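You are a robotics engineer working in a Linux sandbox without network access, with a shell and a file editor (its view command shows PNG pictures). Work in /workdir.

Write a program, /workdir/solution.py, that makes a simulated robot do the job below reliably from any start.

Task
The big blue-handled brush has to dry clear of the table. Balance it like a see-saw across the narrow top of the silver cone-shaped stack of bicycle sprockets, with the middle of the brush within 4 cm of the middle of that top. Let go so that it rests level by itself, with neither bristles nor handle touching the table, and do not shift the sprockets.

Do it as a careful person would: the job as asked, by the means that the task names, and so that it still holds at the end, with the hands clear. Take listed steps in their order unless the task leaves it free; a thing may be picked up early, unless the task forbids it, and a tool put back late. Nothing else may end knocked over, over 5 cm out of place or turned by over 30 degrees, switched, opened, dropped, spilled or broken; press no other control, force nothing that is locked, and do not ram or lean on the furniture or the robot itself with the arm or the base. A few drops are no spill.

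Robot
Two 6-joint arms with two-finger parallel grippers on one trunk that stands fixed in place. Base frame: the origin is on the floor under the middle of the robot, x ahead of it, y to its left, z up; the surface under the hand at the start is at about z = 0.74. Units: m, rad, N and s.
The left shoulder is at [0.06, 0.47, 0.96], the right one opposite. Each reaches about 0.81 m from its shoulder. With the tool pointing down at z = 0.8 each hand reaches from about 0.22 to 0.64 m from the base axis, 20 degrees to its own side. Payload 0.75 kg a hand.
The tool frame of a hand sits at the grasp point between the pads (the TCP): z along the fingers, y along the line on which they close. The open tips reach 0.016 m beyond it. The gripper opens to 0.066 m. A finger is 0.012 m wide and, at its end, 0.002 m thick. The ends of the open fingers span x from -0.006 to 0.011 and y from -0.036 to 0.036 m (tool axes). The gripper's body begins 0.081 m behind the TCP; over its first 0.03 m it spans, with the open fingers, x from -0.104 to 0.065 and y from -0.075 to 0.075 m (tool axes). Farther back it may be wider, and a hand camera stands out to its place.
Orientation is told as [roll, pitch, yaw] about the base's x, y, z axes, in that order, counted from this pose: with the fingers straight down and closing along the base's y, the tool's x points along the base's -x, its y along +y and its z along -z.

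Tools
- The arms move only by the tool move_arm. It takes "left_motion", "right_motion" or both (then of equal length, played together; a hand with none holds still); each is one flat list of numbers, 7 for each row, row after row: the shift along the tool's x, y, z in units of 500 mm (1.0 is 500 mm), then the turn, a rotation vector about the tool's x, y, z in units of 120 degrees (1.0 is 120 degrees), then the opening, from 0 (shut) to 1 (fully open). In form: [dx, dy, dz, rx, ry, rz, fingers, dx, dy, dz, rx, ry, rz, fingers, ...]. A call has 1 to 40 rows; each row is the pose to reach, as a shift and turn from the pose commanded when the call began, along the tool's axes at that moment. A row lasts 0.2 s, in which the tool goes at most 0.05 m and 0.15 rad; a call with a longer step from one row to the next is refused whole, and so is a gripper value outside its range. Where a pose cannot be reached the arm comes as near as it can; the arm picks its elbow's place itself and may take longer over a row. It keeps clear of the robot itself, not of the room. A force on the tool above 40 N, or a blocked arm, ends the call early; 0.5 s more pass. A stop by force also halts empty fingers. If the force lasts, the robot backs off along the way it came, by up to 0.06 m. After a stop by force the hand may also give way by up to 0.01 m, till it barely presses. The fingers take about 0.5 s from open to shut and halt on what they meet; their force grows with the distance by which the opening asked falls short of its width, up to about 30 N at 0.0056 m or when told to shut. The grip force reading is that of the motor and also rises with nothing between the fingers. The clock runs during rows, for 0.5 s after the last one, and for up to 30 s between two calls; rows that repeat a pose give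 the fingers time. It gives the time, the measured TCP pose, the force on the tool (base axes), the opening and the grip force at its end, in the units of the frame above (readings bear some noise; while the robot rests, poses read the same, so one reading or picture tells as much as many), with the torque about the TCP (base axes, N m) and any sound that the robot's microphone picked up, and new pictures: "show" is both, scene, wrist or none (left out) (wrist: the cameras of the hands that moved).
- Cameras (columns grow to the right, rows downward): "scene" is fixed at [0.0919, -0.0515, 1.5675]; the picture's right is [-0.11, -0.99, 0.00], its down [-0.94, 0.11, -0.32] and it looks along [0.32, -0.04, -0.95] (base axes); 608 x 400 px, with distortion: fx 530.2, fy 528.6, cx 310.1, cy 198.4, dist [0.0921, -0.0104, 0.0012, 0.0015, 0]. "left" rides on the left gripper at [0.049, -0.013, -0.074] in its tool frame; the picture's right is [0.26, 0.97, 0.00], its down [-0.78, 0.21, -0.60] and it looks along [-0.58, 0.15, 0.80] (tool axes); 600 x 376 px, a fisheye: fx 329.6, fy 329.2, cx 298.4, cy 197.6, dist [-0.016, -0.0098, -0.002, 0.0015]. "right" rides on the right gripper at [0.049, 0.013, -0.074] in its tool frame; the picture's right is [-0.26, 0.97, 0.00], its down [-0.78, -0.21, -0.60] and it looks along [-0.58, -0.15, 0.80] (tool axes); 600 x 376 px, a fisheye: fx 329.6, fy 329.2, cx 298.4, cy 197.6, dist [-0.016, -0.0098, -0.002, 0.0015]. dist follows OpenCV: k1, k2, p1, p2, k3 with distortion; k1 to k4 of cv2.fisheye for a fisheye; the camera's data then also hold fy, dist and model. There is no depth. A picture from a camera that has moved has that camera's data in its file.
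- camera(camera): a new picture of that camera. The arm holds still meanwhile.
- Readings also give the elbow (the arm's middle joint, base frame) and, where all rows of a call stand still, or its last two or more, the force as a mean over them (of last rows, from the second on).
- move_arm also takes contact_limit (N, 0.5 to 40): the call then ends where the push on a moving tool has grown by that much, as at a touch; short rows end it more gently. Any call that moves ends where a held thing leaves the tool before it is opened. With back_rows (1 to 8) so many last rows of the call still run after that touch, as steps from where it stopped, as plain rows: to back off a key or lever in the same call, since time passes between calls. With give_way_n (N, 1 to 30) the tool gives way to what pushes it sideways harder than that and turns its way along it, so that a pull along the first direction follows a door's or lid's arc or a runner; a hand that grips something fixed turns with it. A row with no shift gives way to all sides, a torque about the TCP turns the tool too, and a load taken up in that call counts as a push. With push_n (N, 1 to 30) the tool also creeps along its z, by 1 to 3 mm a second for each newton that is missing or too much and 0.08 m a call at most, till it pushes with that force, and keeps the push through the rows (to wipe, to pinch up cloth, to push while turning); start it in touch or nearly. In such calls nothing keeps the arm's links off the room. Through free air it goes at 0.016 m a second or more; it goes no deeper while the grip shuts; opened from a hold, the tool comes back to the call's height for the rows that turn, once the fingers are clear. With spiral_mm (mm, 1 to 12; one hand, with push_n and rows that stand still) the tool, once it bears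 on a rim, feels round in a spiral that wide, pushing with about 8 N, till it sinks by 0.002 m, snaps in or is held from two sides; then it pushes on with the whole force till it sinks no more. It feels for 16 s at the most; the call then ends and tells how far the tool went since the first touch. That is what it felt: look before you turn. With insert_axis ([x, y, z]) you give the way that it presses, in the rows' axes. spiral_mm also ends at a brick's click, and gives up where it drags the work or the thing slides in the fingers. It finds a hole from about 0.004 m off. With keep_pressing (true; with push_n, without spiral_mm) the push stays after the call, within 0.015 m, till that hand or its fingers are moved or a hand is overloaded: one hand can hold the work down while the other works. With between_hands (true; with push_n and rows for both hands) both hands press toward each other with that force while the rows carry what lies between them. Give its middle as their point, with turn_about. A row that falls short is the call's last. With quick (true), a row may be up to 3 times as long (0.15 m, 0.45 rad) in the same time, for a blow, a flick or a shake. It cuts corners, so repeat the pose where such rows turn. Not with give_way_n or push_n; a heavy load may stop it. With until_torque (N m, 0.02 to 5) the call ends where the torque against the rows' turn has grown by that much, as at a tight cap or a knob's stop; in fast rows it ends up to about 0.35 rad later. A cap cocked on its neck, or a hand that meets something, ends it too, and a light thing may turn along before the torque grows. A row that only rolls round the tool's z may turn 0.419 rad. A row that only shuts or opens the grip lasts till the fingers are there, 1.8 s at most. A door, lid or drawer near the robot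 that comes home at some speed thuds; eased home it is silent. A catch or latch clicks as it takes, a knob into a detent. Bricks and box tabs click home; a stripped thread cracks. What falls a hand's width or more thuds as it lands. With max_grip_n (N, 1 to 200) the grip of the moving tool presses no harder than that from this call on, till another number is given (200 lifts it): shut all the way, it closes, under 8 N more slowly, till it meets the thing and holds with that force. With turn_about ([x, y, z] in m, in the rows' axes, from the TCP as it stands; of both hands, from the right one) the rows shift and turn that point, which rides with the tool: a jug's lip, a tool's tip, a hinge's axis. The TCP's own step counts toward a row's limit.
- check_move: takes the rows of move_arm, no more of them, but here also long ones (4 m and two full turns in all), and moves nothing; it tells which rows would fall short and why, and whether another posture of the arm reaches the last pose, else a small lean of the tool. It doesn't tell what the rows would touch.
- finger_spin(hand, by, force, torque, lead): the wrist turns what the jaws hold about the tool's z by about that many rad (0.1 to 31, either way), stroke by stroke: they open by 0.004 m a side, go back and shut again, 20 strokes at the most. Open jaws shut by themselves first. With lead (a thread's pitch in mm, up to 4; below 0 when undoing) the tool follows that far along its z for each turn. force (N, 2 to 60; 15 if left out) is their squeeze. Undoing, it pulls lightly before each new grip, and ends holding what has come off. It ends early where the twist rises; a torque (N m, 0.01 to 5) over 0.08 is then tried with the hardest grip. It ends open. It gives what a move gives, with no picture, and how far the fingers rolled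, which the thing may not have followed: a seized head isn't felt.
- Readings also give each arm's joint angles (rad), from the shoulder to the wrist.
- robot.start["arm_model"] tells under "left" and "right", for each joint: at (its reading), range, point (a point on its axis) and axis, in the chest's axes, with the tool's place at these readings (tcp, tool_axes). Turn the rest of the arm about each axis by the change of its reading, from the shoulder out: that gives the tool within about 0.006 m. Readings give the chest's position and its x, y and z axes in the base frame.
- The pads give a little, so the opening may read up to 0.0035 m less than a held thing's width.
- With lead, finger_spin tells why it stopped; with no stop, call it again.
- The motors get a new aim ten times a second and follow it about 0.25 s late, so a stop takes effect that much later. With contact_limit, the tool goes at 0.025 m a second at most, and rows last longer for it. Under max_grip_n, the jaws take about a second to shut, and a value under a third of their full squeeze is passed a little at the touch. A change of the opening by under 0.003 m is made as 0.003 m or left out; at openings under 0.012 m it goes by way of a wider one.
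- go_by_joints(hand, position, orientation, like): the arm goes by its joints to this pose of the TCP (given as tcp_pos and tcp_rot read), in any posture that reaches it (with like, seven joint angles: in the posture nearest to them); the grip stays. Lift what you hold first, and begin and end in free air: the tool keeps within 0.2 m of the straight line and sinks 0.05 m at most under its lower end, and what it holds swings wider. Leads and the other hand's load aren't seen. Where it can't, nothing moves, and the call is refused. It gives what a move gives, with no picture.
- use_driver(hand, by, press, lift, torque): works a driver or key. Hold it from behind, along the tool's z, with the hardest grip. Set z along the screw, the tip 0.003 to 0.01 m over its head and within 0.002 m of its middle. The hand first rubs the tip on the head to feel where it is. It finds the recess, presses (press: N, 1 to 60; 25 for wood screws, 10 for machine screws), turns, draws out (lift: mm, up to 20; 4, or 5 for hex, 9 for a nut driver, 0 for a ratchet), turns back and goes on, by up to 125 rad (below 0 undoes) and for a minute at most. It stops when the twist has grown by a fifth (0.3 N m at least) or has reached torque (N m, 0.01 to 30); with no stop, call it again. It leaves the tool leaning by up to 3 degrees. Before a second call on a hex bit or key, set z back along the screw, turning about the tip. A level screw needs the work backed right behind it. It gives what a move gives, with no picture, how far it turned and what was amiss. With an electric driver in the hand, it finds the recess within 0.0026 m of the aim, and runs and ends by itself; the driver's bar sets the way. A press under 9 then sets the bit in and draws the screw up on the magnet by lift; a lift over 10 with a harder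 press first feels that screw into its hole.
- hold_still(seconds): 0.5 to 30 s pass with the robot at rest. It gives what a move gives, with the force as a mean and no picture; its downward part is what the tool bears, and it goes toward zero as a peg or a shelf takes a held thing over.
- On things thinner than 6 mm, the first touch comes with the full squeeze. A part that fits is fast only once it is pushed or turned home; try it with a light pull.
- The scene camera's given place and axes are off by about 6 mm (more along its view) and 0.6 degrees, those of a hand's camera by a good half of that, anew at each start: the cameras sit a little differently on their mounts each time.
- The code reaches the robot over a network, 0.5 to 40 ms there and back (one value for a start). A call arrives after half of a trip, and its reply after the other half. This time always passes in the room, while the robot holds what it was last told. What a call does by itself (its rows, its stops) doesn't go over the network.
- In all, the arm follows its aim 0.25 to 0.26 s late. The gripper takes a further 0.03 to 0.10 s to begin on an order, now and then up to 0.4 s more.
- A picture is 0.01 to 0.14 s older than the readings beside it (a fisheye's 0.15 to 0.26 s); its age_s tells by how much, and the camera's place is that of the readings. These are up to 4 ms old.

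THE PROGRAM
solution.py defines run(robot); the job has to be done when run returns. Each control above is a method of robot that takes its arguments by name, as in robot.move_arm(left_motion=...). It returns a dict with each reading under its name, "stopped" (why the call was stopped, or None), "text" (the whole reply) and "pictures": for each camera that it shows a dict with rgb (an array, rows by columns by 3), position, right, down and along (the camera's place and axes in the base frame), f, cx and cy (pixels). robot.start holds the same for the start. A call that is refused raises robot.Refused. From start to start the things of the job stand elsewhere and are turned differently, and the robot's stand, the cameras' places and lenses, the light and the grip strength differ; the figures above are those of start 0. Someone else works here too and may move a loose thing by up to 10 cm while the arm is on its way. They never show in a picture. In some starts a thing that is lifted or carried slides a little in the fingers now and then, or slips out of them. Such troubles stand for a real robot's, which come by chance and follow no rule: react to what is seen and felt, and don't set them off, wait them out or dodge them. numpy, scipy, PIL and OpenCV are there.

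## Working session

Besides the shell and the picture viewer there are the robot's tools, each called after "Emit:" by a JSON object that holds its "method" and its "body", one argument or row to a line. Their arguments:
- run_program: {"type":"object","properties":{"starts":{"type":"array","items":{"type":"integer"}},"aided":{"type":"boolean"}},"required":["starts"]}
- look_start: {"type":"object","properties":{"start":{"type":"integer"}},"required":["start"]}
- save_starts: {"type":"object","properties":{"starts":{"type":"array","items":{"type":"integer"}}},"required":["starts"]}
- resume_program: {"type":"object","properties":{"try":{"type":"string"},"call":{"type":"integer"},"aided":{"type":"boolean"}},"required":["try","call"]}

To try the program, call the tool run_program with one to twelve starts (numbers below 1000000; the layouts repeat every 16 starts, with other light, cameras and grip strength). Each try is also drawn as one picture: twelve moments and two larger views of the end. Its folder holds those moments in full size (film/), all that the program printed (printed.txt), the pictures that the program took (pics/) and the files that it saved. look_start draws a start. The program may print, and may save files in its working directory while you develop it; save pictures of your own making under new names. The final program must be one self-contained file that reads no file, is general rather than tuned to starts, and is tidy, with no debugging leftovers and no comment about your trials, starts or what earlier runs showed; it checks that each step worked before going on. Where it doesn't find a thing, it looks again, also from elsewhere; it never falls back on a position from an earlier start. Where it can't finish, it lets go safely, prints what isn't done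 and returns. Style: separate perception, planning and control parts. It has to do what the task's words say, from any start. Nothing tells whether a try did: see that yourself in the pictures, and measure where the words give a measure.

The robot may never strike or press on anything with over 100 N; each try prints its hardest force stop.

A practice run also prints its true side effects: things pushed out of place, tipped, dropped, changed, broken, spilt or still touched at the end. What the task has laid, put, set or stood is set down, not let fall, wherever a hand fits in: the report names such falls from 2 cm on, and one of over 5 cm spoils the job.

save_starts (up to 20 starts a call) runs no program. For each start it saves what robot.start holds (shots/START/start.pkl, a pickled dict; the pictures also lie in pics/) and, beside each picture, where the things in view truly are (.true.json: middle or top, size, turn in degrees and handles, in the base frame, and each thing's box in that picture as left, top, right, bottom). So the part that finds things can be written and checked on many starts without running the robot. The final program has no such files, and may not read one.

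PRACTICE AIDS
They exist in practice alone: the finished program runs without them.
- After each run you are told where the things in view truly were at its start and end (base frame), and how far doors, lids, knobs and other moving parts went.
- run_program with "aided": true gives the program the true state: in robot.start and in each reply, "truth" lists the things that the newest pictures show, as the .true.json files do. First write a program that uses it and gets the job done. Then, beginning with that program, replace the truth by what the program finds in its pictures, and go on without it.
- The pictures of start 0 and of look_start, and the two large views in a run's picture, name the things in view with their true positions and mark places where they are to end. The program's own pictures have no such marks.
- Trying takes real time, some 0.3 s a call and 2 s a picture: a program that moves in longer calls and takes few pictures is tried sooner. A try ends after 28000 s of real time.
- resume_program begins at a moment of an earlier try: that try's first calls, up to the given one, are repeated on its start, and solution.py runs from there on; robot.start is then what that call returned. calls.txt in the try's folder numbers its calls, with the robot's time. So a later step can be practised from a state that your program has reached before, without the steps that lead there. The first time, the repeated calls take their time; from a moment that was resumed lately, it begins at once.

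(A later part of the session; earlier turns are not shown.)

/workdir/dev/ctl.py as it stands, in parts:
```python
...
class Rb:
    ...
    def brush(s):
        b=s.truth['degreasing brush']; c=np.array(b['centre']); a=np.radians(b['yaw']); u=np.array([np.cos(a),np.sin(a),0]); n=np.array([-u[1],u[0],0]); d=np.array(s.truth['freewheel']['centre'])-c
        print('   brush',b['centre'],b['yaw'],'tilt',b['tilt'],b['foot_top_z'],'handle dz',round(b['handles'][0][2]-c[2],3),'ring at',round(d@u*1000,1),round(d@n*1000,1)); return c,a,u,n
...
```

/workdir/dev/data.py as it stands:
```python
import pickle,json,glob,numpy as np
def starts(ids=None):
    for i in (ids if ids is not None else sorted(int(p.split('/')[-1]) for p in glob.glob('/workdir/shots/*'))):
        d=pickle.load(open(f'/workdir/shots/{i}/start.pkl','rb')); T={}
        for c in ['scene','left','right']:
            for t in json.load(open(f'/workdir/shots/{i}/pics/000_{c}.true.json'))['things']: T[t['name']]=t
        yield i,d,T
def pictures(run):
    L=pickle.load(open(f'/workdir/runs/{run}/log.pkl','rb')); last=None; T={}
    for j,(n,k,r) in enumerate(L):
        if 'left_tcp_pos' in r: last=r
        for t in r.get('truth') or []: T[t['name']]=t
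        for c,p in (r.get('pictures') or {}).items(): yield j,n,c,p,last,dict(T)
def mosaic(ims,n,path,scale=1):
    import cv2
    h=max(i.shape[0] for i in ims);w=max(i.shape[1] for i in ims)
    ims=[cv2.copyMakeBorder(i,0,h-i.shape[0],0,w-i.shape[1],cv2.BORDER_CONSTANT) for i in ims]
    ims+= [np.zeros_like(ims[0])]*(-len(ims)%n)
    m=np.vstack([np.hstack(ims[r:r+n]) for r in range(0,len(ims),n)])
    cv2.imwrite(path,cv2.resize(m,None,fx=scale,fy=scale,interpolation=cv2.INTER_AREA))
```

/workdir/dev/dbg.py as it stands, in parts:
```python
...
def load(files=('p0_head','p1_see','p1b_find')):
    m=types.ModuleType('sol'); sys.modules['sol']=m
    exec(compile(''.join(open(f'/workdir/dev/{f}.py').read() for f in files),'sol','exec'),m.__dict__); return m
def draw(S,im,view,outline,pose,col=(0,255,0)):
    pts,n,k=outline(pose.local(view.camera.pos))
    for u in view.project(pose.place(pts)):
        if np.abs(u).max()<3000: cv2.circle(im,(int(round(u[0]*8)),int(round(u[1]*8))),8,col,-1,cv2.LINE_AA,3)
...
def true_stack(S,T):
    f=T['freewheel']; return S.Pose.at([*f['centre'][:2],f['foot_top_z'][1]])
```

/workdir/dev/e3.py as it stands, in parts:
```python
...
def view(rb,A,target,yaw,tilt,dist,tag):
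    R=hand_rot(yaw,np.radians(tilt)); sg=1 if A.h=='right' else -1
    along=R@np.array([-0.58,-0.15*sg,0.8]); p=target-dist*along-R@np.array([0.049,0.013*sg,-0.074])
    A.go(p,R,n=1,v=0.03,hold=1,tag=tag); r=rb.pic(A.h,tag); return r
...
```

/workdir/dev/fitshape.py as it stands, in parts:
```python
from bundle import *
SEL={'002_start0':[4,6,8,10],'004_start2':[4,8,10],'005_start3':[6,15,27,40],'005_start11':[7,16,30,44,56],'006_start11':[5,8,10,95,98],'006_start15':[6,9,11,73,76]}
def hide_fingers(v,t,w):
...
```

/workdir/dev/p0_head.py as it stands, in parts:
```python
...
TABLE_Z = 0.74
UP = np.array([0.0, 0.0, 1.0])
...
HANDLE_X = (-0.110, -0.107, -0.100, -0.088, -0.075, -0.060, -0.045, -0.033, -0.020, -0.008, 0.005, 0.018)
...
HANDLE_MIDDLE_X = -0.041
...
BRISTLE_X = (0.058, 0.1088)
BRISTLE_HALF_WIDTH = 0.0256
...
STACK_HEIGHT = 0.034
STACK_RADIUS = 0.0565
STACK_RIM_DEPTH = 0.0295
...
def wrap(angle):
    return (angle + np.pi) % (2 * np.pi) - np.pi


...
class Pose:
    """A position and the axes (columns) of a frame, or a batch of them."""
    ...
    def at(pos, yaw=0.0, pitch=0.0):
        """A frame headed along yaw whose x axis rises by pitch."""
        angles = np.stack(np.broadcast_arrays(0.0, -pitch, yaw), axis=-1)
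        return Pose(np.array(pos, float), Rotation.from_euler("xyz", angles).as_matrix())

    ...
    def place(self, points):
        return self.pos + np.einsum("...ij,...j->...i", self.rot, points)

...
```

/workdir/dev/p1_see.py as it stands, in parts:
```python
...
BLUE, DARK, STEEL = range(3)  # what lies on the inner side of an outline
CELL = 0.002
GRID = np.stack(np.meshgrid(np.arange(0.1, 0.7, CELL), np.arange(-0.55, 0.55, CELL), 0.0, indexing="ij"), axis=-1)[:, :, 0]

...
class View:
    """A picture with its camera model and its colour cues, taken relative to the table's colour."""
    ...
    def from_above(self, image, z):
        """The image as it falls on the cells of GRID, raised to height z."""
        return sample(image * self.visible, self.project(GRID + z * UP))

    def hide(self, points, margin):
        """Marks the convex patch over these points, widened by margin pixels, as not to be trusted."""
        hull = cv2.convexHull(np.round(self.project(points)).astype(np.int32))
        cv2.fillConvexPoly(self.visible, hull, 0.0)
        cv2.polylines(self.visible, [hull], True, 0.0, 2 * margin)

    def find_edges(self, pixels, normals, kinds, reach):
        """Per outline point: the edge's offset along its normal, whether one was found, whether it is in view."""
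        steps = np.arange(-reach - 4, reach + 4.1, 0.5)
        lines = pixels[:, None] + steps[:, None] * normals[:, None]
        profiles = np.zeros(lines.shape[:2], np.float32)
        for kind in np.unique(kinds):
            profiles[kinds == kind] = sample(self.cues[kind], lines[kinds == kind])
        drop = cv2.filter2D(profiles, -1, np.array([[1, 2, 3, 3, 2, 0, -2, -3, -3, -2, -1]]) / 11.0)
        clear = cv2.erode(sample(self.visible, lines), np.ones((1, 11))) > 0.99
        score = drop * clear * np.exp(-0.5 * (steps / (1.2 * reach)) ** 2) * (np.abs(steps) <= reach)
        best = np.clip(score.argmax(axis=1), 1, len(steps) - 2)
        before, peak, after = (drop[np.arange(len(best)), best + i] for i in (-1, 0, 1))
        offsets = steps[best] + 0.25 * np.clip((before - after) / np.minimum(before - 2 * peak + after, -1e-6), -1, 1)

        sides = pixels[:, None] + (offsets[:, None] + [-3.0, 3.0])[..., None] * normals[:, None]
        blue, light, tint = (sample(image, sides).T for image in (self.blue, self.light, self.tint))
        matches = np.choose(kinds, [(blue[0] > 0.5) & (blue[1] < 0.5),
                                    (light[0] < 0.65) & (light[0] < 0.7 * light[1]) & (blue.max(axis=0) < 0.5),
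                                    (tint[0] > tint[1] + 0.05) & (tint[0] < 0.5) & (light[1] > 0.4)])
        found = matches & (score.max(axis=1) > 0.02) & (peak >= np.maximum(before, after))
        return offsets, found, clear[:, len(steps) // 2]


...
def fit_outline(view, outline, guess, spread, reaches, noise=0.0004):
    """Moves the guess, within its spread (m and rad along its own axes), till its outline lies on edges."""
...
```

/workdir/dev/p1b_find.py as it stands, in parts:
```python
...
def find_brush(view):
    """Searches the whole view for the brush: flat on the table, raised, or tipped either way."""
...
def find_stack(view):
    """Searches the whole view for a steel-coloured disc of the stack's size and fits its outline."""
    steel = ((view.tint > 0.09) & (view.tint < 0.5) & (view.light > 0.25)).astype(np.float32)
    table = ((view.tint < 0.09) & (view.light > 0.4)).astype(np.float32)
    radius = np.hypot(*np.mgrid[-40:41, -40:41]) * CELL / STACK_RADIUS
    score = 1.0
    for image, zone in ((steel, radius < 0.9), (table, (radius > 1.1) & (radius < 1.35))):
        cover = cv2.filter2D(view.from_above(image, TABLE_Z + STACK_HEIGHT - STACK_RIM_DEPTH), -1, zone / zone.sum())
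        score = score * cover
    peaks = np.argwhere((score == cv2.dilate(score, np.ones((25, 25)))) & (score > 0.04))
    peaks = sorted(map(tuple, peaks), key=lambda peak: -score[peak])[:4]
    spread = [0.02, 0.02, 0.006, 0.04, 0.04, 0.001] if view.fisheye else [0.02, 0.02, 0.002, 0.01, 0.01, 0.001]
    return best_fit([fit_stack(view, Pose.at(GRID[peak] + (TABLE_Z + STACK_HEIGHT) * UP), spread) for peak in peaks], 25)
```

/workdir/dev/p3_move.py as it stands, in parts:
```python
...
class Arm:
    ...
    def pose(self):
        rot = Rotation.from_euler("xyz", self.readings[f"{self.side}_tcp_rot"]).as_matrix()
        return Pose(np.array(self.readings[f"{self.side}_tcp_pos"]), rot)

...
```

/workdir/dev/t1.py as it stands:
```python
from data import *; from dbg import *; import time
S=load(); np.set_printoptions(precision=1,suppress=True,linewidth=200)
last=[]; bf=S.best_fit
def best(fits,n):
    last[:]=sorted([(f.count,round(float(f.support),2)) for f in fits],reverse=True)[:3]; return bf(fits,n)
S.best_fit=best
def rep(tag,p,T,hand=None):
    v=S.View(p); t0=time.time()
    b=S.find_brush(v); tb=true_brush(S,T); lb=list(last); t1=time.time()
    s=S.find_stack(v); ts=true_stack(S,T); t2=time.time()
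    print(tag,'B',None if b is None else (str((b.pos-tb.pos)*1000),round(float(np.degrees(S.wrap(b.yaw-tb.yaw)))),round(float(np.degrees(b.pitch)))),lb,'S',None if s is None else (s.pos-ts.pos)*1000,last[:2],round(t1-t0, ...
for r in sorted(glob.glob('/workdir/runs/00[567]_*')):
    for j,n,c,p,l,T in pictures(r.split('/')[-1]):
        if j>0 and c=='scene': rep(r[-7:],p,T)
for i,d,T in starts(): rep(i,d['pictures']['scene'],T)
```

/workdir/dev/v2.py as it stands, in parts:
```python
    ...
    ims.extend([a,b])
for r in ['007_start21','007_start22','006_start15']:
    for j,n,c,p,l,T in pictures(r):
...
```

View /workdir/pics/m.png

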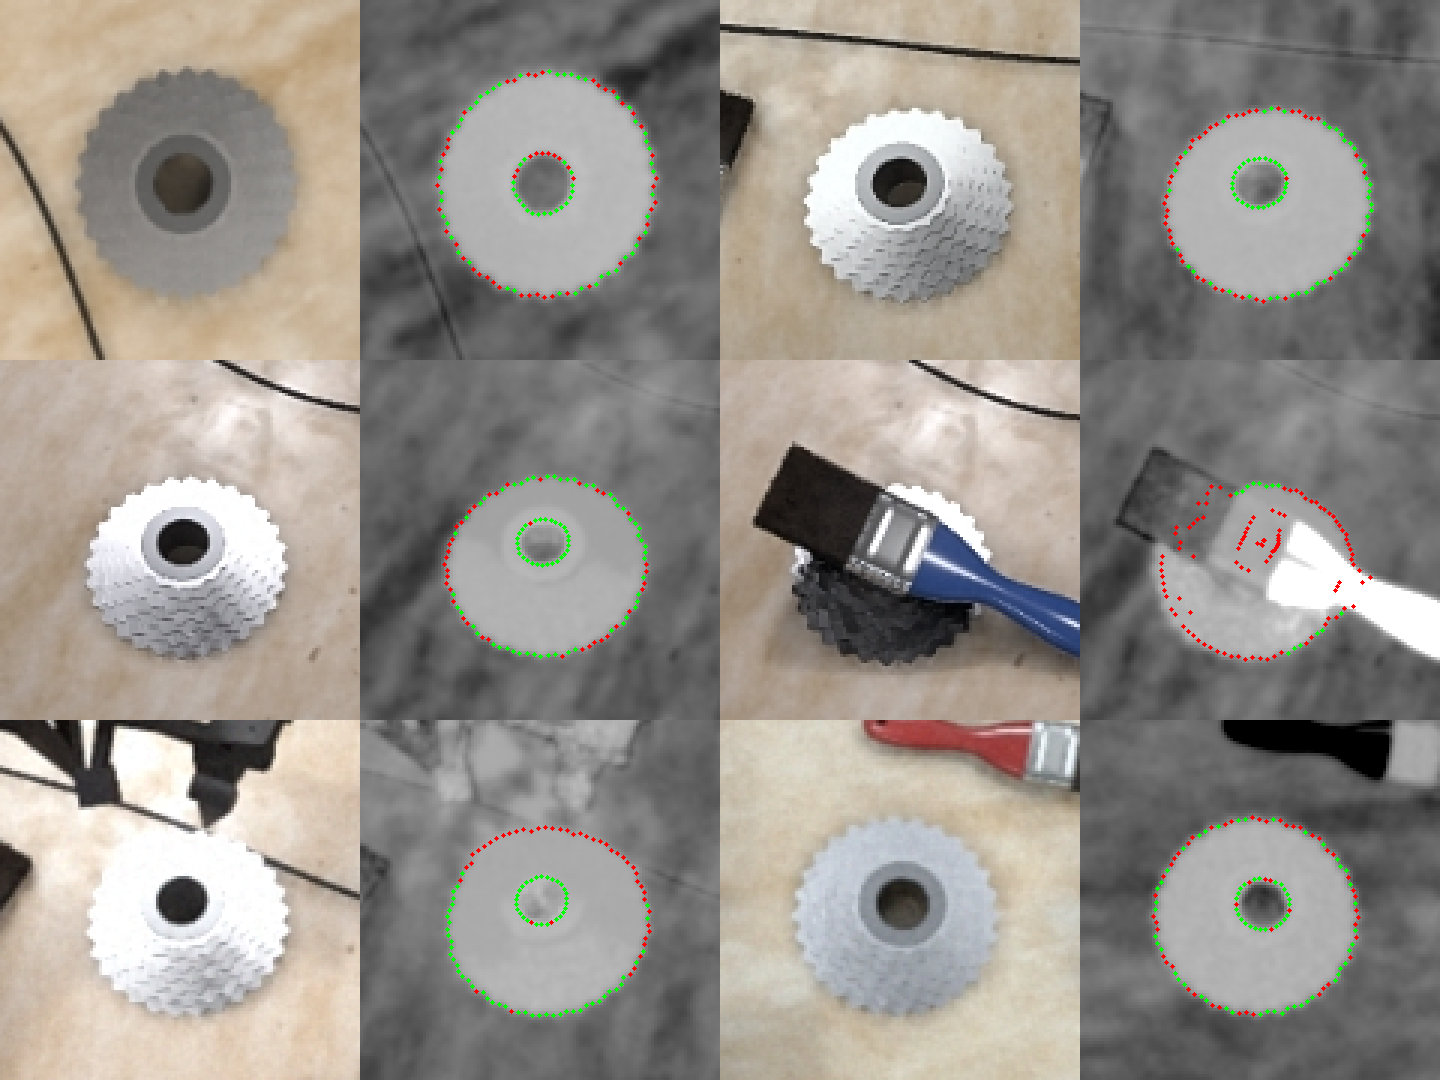

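```bash
cd /workdir/dev; python3 - <<'E'
s=open('p1_see.py').read()
s=s.replace('''        score = drop * clear * np.exp(-0.5 * (steps / (1.2 * reach)) ** 2) * (np.abs(steps) <= reach)
''','''        peaks = clear & (drop == cv2.dilate(drop, np.ones((1, 3)))) & (np.abs(steps) <= reach)
        score = drop * peaks * np.exp(-0.5 * (steps / (1.2 * reach)) ** 2)
''')
s=s.replace('''        found = matches & (score.max(axis=1) > 0.02) & (peak >= np.maximum(before, after))
        return offsets, found, clear[:, len(steps) // 2]''','''        return offsets, matches & (score.max(axis=1) > 0.02), clear[:, len(steps) // 2]''')
s=s.replace('''    def find_edges''','''    def hide_brush(self, brush):
        for start, end, width in ((HANDLE_X[0], -0.025, 0.015), (-0.025, BRISTLE_X[1], BRISTLE_HALF_WIDTH)):
            self.hide(brush.place(list(product((start, end), (-width, width), (-0.007, 0.007)))), 2)

    def find_edges''')
open('p1_see.py','w').write(s)
s=open('p1b_find.py').read()
s=s.replace(' & (view.light > 0.25))',')').replace('((view.tint > 0.09) & (view.tint < 0.5))','((view.tint > 0.09) & (view.tint < 0.5))')
open('p1b_find.py','w').write(s)
s=open('t1.py').read()
s=s.replace("    s=S.find_stack(v)","    if b: v.hide_brush(b)\n    s=S.find_stack(v)")
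open('t1.py','w').write(s)
E
python3 t1.py
```

```text
start11 B ('[-2.6 10.2 31. ]', 0, 0) [(156, 0.99), (142, 0.9), (129, 0.82)] S [3.3 1.9 0.6] [(110, 0.92), (110, 0.92)] 0.13 0.06
_start3 B ('[19.7  3.4  2.5]', 0, 0) [(158, 1.0), (158, 1.0), (128, 0.83)] S [22.1  3.9  0.8] [(111, 0.93), (60, 0.5)] 0.11 0.06
start11 B ('[-2.6 10.2 31. ]', 0, 0) [(156, 0.99), (142, 0.9), (129, 0.82)] S [3.3 1.9 0.6] [(110, 0.92), (110, 0.92)] 0.11 0.06
start11 B ('[3.4 3.1 3.9]', 0, -17) [(158, 1.0), (141, 0.89), (138, 0.87)] S None [(54, 0.45), (34, 0.28)] 0.12 0.06
start15 B ('[-14.   -0.5  31. ]', 0, 0) [(148, 0.94), (140, 0.89), (119, 0.76)] S [-9.   3.9  0.7] [(114, 0.95), (46, 0.38)] 0.12 0.06
start15 B ('[-7.7  1.6  0.2]', 1, 17) [(145, 0.92), (116, 0.73), (116, 0.73)] S None [(51, 0.42), (40, 0.33)] 0.11 0.06
start17 B ('[-4.9  0.6  2.7]', -1, 0) [(153, 0.97), (139, 0.88), (135, 0.85)] S [-1.8 -3.2  0.8] [(120, 1.0), (54, 0.45)] 0.11 0.06
start20 B ('[-6.6  7.9  1.1]', 0, 0) [(153, 0.97), (134, 0.85), (122, 0.78)] S [-5.2  3.6  0.7] [(120, 1.0), (120, 1.0)] 0.12 0.06
start21 B ('[ 1.7 -0.1 33.4]', 0, 0) [(156, 0.99), (139, 0.88), (128, 0.83)] S [ 2.7 -3.3  0.9] [(114, 0.95), (54, 0.45)] 0.11 0.06
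start22 B ('[-4.9  8.1 30.1]', -1, 0) [(146, 0.92), (133, 0.84), (122, 0.77)] S [5.5 6.9 0.7] [(111, 0.93), (47, 0.39)] 0.11 0.06
start23 B ('[-4.6 13.2 30.9]', -1, 0) [(138, 0.87), (137, 0.87), (120, 0.76)] S [5.1 7.7 0.9] [(120, 1.0), (8, 0.07)] 0.11 0.06
start24 B ('[-8.   2.3 31. ]', -1, 0) [(129, 0.82), (128, 0.81), (111, 0.7)] S [ 0.4 -4.9  0.9] [(120, 1.0), (48, 0.4)] 0.12 0.06
0 B ('[-12.3   5.8   3.6]', 0, 0) [(156, 0.99), (146, 0.92), (136, 0.86)] S [-10.    5.6   0.6] [(120, 1.0), (120, 1.0)] 0.12 0.06
1 B ('[-9.7  1.2 31. ]', -1, 0) [(155, 0.98), (150, 0.95), (137, 0.87)] S [-0.1 -7.3  0.9] [(120, 1.0), (59, 0.49)] 0.12 0.06
2 B ('[-11.1  -1.3  30.8]', 0, 0) [(110, 0.7), (98, 0.62), (85, 0.54)] S [-1.2 -5.9  0.9] [(111, 0.93), (48, 0.4)] 0.12 0.06
3 B ('[19.6  3.4  2.5]', 0, 0) [(158, 1.0), (158, 1.0), (128, 0.83)] S [21.9  3.5  0.8] [(120, 1.0), (58, 0.48)] 0.13 0.06
4 B None [] S [-6.  -0.5  0.5] [(120, 1.0), (59, 0.49)] 0.05 0.06
5 B ('[-0.6 -7.4  2.1]', 0, 0) [(100, 0.63), (98, 0.62), (96, 0.61)] S [ 2.3 -9.4  0.1] [(120, 1.0), (48, 0.4)] 0.11 0.06
6 B ('[ 6.8 -1.   0.7]', -1, 0) [(103, 0.65), (103, 0.65), (97, 0.61)] S [ 4.9 -1.1  0.2] [(102, 0.85), (59, 0.49)] 0.12 0.05
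7 B ('[-5.3 -0.   2.6]', 0, 0) [(140, 0.89), (125, 0.79), (121, 0.77)] S [-4.5 -4.3  0.9] [(120, 1.0), (34, 0.28)] 0.11 0.06
8 B ('[-4.9  7.3 29.6]', 0, -17) [(119, 0.75), (112, 0.71), (112, 0.71)] S [1.2 3.2 0.8] [(119, 0.99), (41, 0.34)] 0.12 0.06
9 B ('[-4.3  3.9  2.7]', 1, 0) [(143, 0.91), (126, 0.8), (121, 0.77)] S [-4.2  4.5  0.7] [(117, 1.0), (65, 0.54)] 0.11 0.06
10 B ('[ 2.7 14.6  1.7]', 0, 0) [(151, 0.96), (139, 0.88), (135, 0.85)] S [ 1.1 10.3  0.6] [(120, 1.0), (61, 0.51)] 0.11 0.05
11 B ('[-2.6 10.2 31. ]', 0, 0) [(156, 0.99), (142, 0.9), (129, 0.82)] S [3.5 1.8 0.7] [(106, 0.88), (51, 0.42)] 0.11 0.06
12 B ('[-0.7 -0.  30.9]', 0, 0) [(132, 0.84), (129, 0.82), (116, 0.73)] S [10.   0.7  0.9] [(114, 0.95), (114, 0.95)] 0.11 0.06
13 B ('[6.4 0.4 2.5]', 1, 0) [(152, 0.96), (152, 0.96), (133, 0.84)] S [ 3.9 -0.5  0.8] [(107, 0.89), (71, 0.59)] 0.11 0.06
14 B ('[ 9.  -4.4  1.8]', 1, 0) [(147, 0.93), (131, 0.83), (128, 0.81)] S [ 5.3 -8.7 -1.6] [(88, 0.73), (38, 0.32)] 0.11 0.06
15 B ('[-14.   -0.5  31. ]', 0, 0) [(145, 0.92), (138, 0.87), (118, 0.76)] S [-8.9  4.   0.7] [(111, 0.93), (50, 0.42)] 0.12 0.06
```

```bash
cd /workdir/dev; cat > v3.py <<'E'
from data import *; from dbg import *; import time
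S=load(); ims=[]; np.set_printoptions(precision=3,suppress=True)
fs=S.fit_stack; F=[]
def f(v,g,sp):
    r=fs(v,g,sp); F.append(r); return r
S.fit_stack=f
def rep(p,T):
    v=S.View(p); b=S.find_brush(v); v.hide_brush(b); F.clear(); S.find_stack(v)
    im=cv2.cvtColor(p['rgb'],cv2.COLOR_RGB2BGR).copy(); im[v.visible<0.5,2]=255
    for r in F: draw(S,im,v,S.stack_outline,r.pose); print(r.pose.pos,r.count,round(r.support,2))
    print('true',true_stack(S,T).pos); ims.append(im)
for r in ['006_start11','006_start15']:
    for j,n,c,p,l,T in pictures(r):
        if j>10 and c=='scene': rep(p,T)
for i,d,T in starts([13,9]): rep(d['pictures']['scene'],T)
mosaic(ims,2,'/workdir/pics/m.png')
E
python3 v3.py
```

```text
[ 0.365 -0.559  0.774] 34 0.28
[ 0.651 -0.199  0.774] 54 0.45
[ 0.709 -0.432  0.774] 19 0.28
[ 0.688 -0.346  0.774] 20 0.17
true [0.373 0.012 0.774]
[ 0.588 -0.132  0.774] 51 0.42
[ 0.402 -0.374  0.774] 40 0.33
[ 0.547 -0.458  0.774] 18 0.15
[ 0.625 -0.287  0.774] 20 0.17
true [ 0.383 -0.029  0.774]
[0.314 0.15  0.775] 107 0.89
[ 0.554 -0.153  0.774] 71 0.59
[0.511 0.108 0.774] 45 0.38
[0.704 0.134 0.774] 5 0.04
true [0.31  0.151 0.774]
[0.416 0.027 0.775] 117 1.0
[ 0.593 -0.132  0.774] 65 0.54
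[0.447 0.184 0.774] 24 0.2
[ 0.529 -0.242  0.774] 37 0.31
true [0.42  0.022 0.774]
```

View /workdir/pics/m.png

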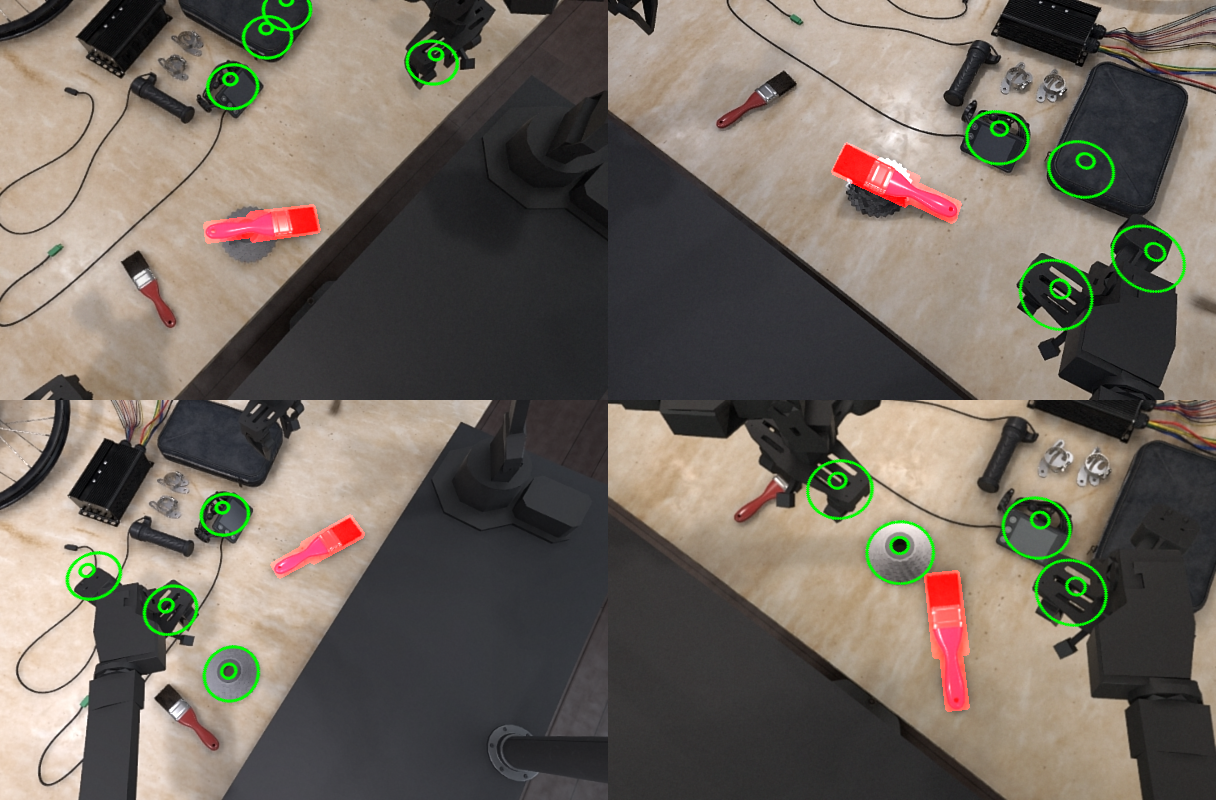

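```bash
cd /workdir/dev; cat > p1b_find.py <<'E'


def best_fit(fits, least_support, least_count):
    """The pose of the fit that explains its outline best, or None if none is convincing."""
    fits = [fit for fit in fits if fit.support > least_support and fit.count >= least_count]
    return max(fits, key=lambda fit: fit.count * fit.support ** 3).pose if fits else None


def fit_brush(view, guesses, spread):
    reaches = (0.016, 0.010, 0.006, 0.004, 0.003)
    return best_fit([fit_outline(view, brush_outline, guess, spread, reaches) for guess in guesses], 0.6, 50)


def fit_stack(view, guesses, spread):
    reaches = (0.014, 0.009, 0.006, 0.004)
    return best_fit([fit_outline(view, stack_outline, guess, spread, reaches, 0.0008) for guess in guesses], 0.66, 18)


def handle_patches(view, z):
    """Middle and direction of each blue patch that could be the handle, if that lies at height z."""
    blue = (view.from_above(view.blue, z) > 0.5).astype(np.uint8)
    _, labels, stats, _ = cv2.connectedComponentsWithStats(blue)
    areas = stats[:, cv2.CC_STAT_AREA] * CELL ** 2
    for label in np.flatnonzero((areas > 0.0012) & (areas < 0.007)):
        points = GRID[labels == label]
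        axis = np.linalg.eigh(np.cov(points.T))[1][:, -1]
        yield points.mean(axis=0) + z * UP, np.arctan2(axis[1], axis[0])


def find_brush(view, postures=FLAT + PROPPED):
    """Searches the whole view for the brush in these postures."""
    guesses = [Pose.at(middle, yaw, pitch) @ Pose.at([-HANDLE_MIDDLE_X, 0, 0])
               for height, pitch in postures
               for middle, heading in handle_patches(view, TABLE_Z + height)
               for yaw in (heading, heading + np.pi)]
    loose = [0.008, 0.05, 0.08] if view.fisheye else [0.002, 0.01, 0.01]
    return fit_brush(view, guesses, [0.02, 0.02, *loose, 0.2])


def find_stack(view):
    """Searches the whole view for a steel-coloured disc of the stack's size with table around it."""
    steel = (view.tint > 0.09) * (view.tint < 0.5) * np.clip(0.5 + view.light, 0, 1)
    table = (view.tint < 0.09) * np.clip(2 * view.light, 0, 1)
    seen, steel, table = (view.from_above(image, TABLE_Z + STACK_HEIGHT - STACK_RIM_DEPTH)
                          for image in (view.visible, steel, table))
    radius = np.hypot(*np.mgrid[-40:41, -40:41]) * CELL / STACK_RADIUS
    score = 1.0
    for image, zone in ((steel, radius < 0.95), (table, (radius > 1.05) & (radius < 1.3))):
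        cover, share_seen = (cv2.filter2D(layer, -1, zone / zone.sum()) for layer in (image, seen))
        score = score * cover / (share_seen + 0.1)
    peaks = np.argwhere((score == cv2.dilate(score, np.ones((15, 15)))) & (score > 0.1))
    peaks = sorted(map(tuple, peaks), key=lambda peak: -score[peak])[:6]
    loose = [0.006, 0.04, 0.04] if view.fisheye else [0.002, 0.01, 0.01]
    guesses = [Pose.at(GRID[peak] + (TABLE_Z + STACK_HEIGHT) * UP) for peak in peaks]
    return fit_stack(view, guesses, [0.02, 0.02, *loose, 0.001])
E
python3 - <<'E'
s=open('p1_see.py').read()
s=s.replace('CELL = 0.002\n','''FLAT = [(0.009, 0.0)]  # postures of the brush: its handle's height over the table, and its pitch
PROPPED = [(0.041, 0.0), (0.024, 0.3), (0.05, -0.3)]
CELL = 0.002
''')
open('p1_see.py','w').write(s)
s=open('t1.py').read()
s=s.replace('def best(fits,n)','def best(fits,*n)').replace('bf(fits,n)','bf(fits,*n)').replace('(f.count,round(float(f.support),2))','(round(float(f.support),2),f.count)')
s=s.replace("print(tag,'B',None if b is None else (str((b.pos-tb.pos)*1000),round(float(np.degrees(S.wrap(b.yaw-tb.yaw)))),round(float(np.degrees(b.pitch)))),lb,","print(tag,")
open('t1.py','w').write(s)
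E
python3 t1.py
```

```text
start11 S [3.3 1.9 0.6] [(0.92, 110), (0.67, 24)] 0.11 0.09
_start3 S [22.1  3.9  0.8] [(0.93, 111), (0.5, 60)] 0.12 0.09
start11 S [3.3 1.9 0.6] [(0.92, 110), (0.65, 24)] 0.1 0.09
start11 S [2.8 2.  0.3] [(1.0, 52), (0.58, 18)] 0.11 0.09
start15 S [-9.   3.9  0.7] [(0.95, 114), (0.39, 47)] 0.11 0.1
start15 S [-9.7  3.9  0. ] [(0.94, 33), (0.42, 51)] 0.11 0.09
start17 S [-1.8 -3.2  0.8] [(1.0, 120), (0.46, 55)] 0.11 0.09
start20 S [-5.2  3.6  0.7] [(1.0, 120), (0.47, 57)] 0.12 0.09
start21 S [ 2.7 -3.3  0.9] [(0.95, 114), (0.45, 54)] 0.11 0.09
start22 S [5.5 6.9 0.7] [(0.93, 111), (0.39, 47)] 0.11 0.09
start23 S [5.1 7.7 0.9] [(1.0, 120), (0.11, 13)] 0.11 0.09
start24 S [ 0.4 -4.9  0.9] [(1.0, 120), (0.57, 13)] 0.11 0.09
0 S [-10.    5.6   0.6] [(1.0, 120), (0.36, 43)] 0.11 0.09
1 S [-0.1 -7.3  0.9] [(1.0, 120), (0.49, 59)] 0.11 0.09
2 S [-1.3 -5.9  0.9] [(0.93, 111), (0.4, 48)] 0.11 0.09
3 S [21.9  3.5  0.8] [(1.0, 120), (0.48, 58)] 0.11 0.09
4 S [-6.  -0.5  0.5] [(1.0, 120), (0.5, 60)] 0.05 0.09
5 S [ 2.3 -9.4  0.1] [(1.0, 120), (0.77, 24)] 0.11 0.09
6 S [ 4.9 -1.1  0.2] [(0.85, 102), (0.54, 28)] 0.11 0.09
7 S [-4.5 -4.3  0.9] [(1.0, 120), (0.28, 34)] 0.11 0.09
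8 S [1.2 3.2 0.8] [(1.0, 120), (0.35, 42)] 0.11 0.09
9 S [-4.2  4.5  0.8] [(1.0, 117), (0.53, 64)] 0.11 0.09
10 S [ 1.1 10.3  0.6] [(1.0, 120), (0.51, 61)] 0.11 0.09
11 S [3.5 1.8 0.7] [(0.88, 106), (0.26, 18)] 0.11 0.09
12 S [10.   0.7  0.9] [(0.95, 114), (0.86, 12)] 0.11 0.09
13 S [ 3.9 -0.5  0.8] [(0.89, 107), (0.6, 72)] 0.11 0.09
14 S [ 5.3 -8.7 -1.6] [(0.73, 88), (0.32, 38)] 0.11 0.09
15 S [-8.9  4.   0.7] [(0.93, 111), (0.42, 50)] 0.12 0.09
```

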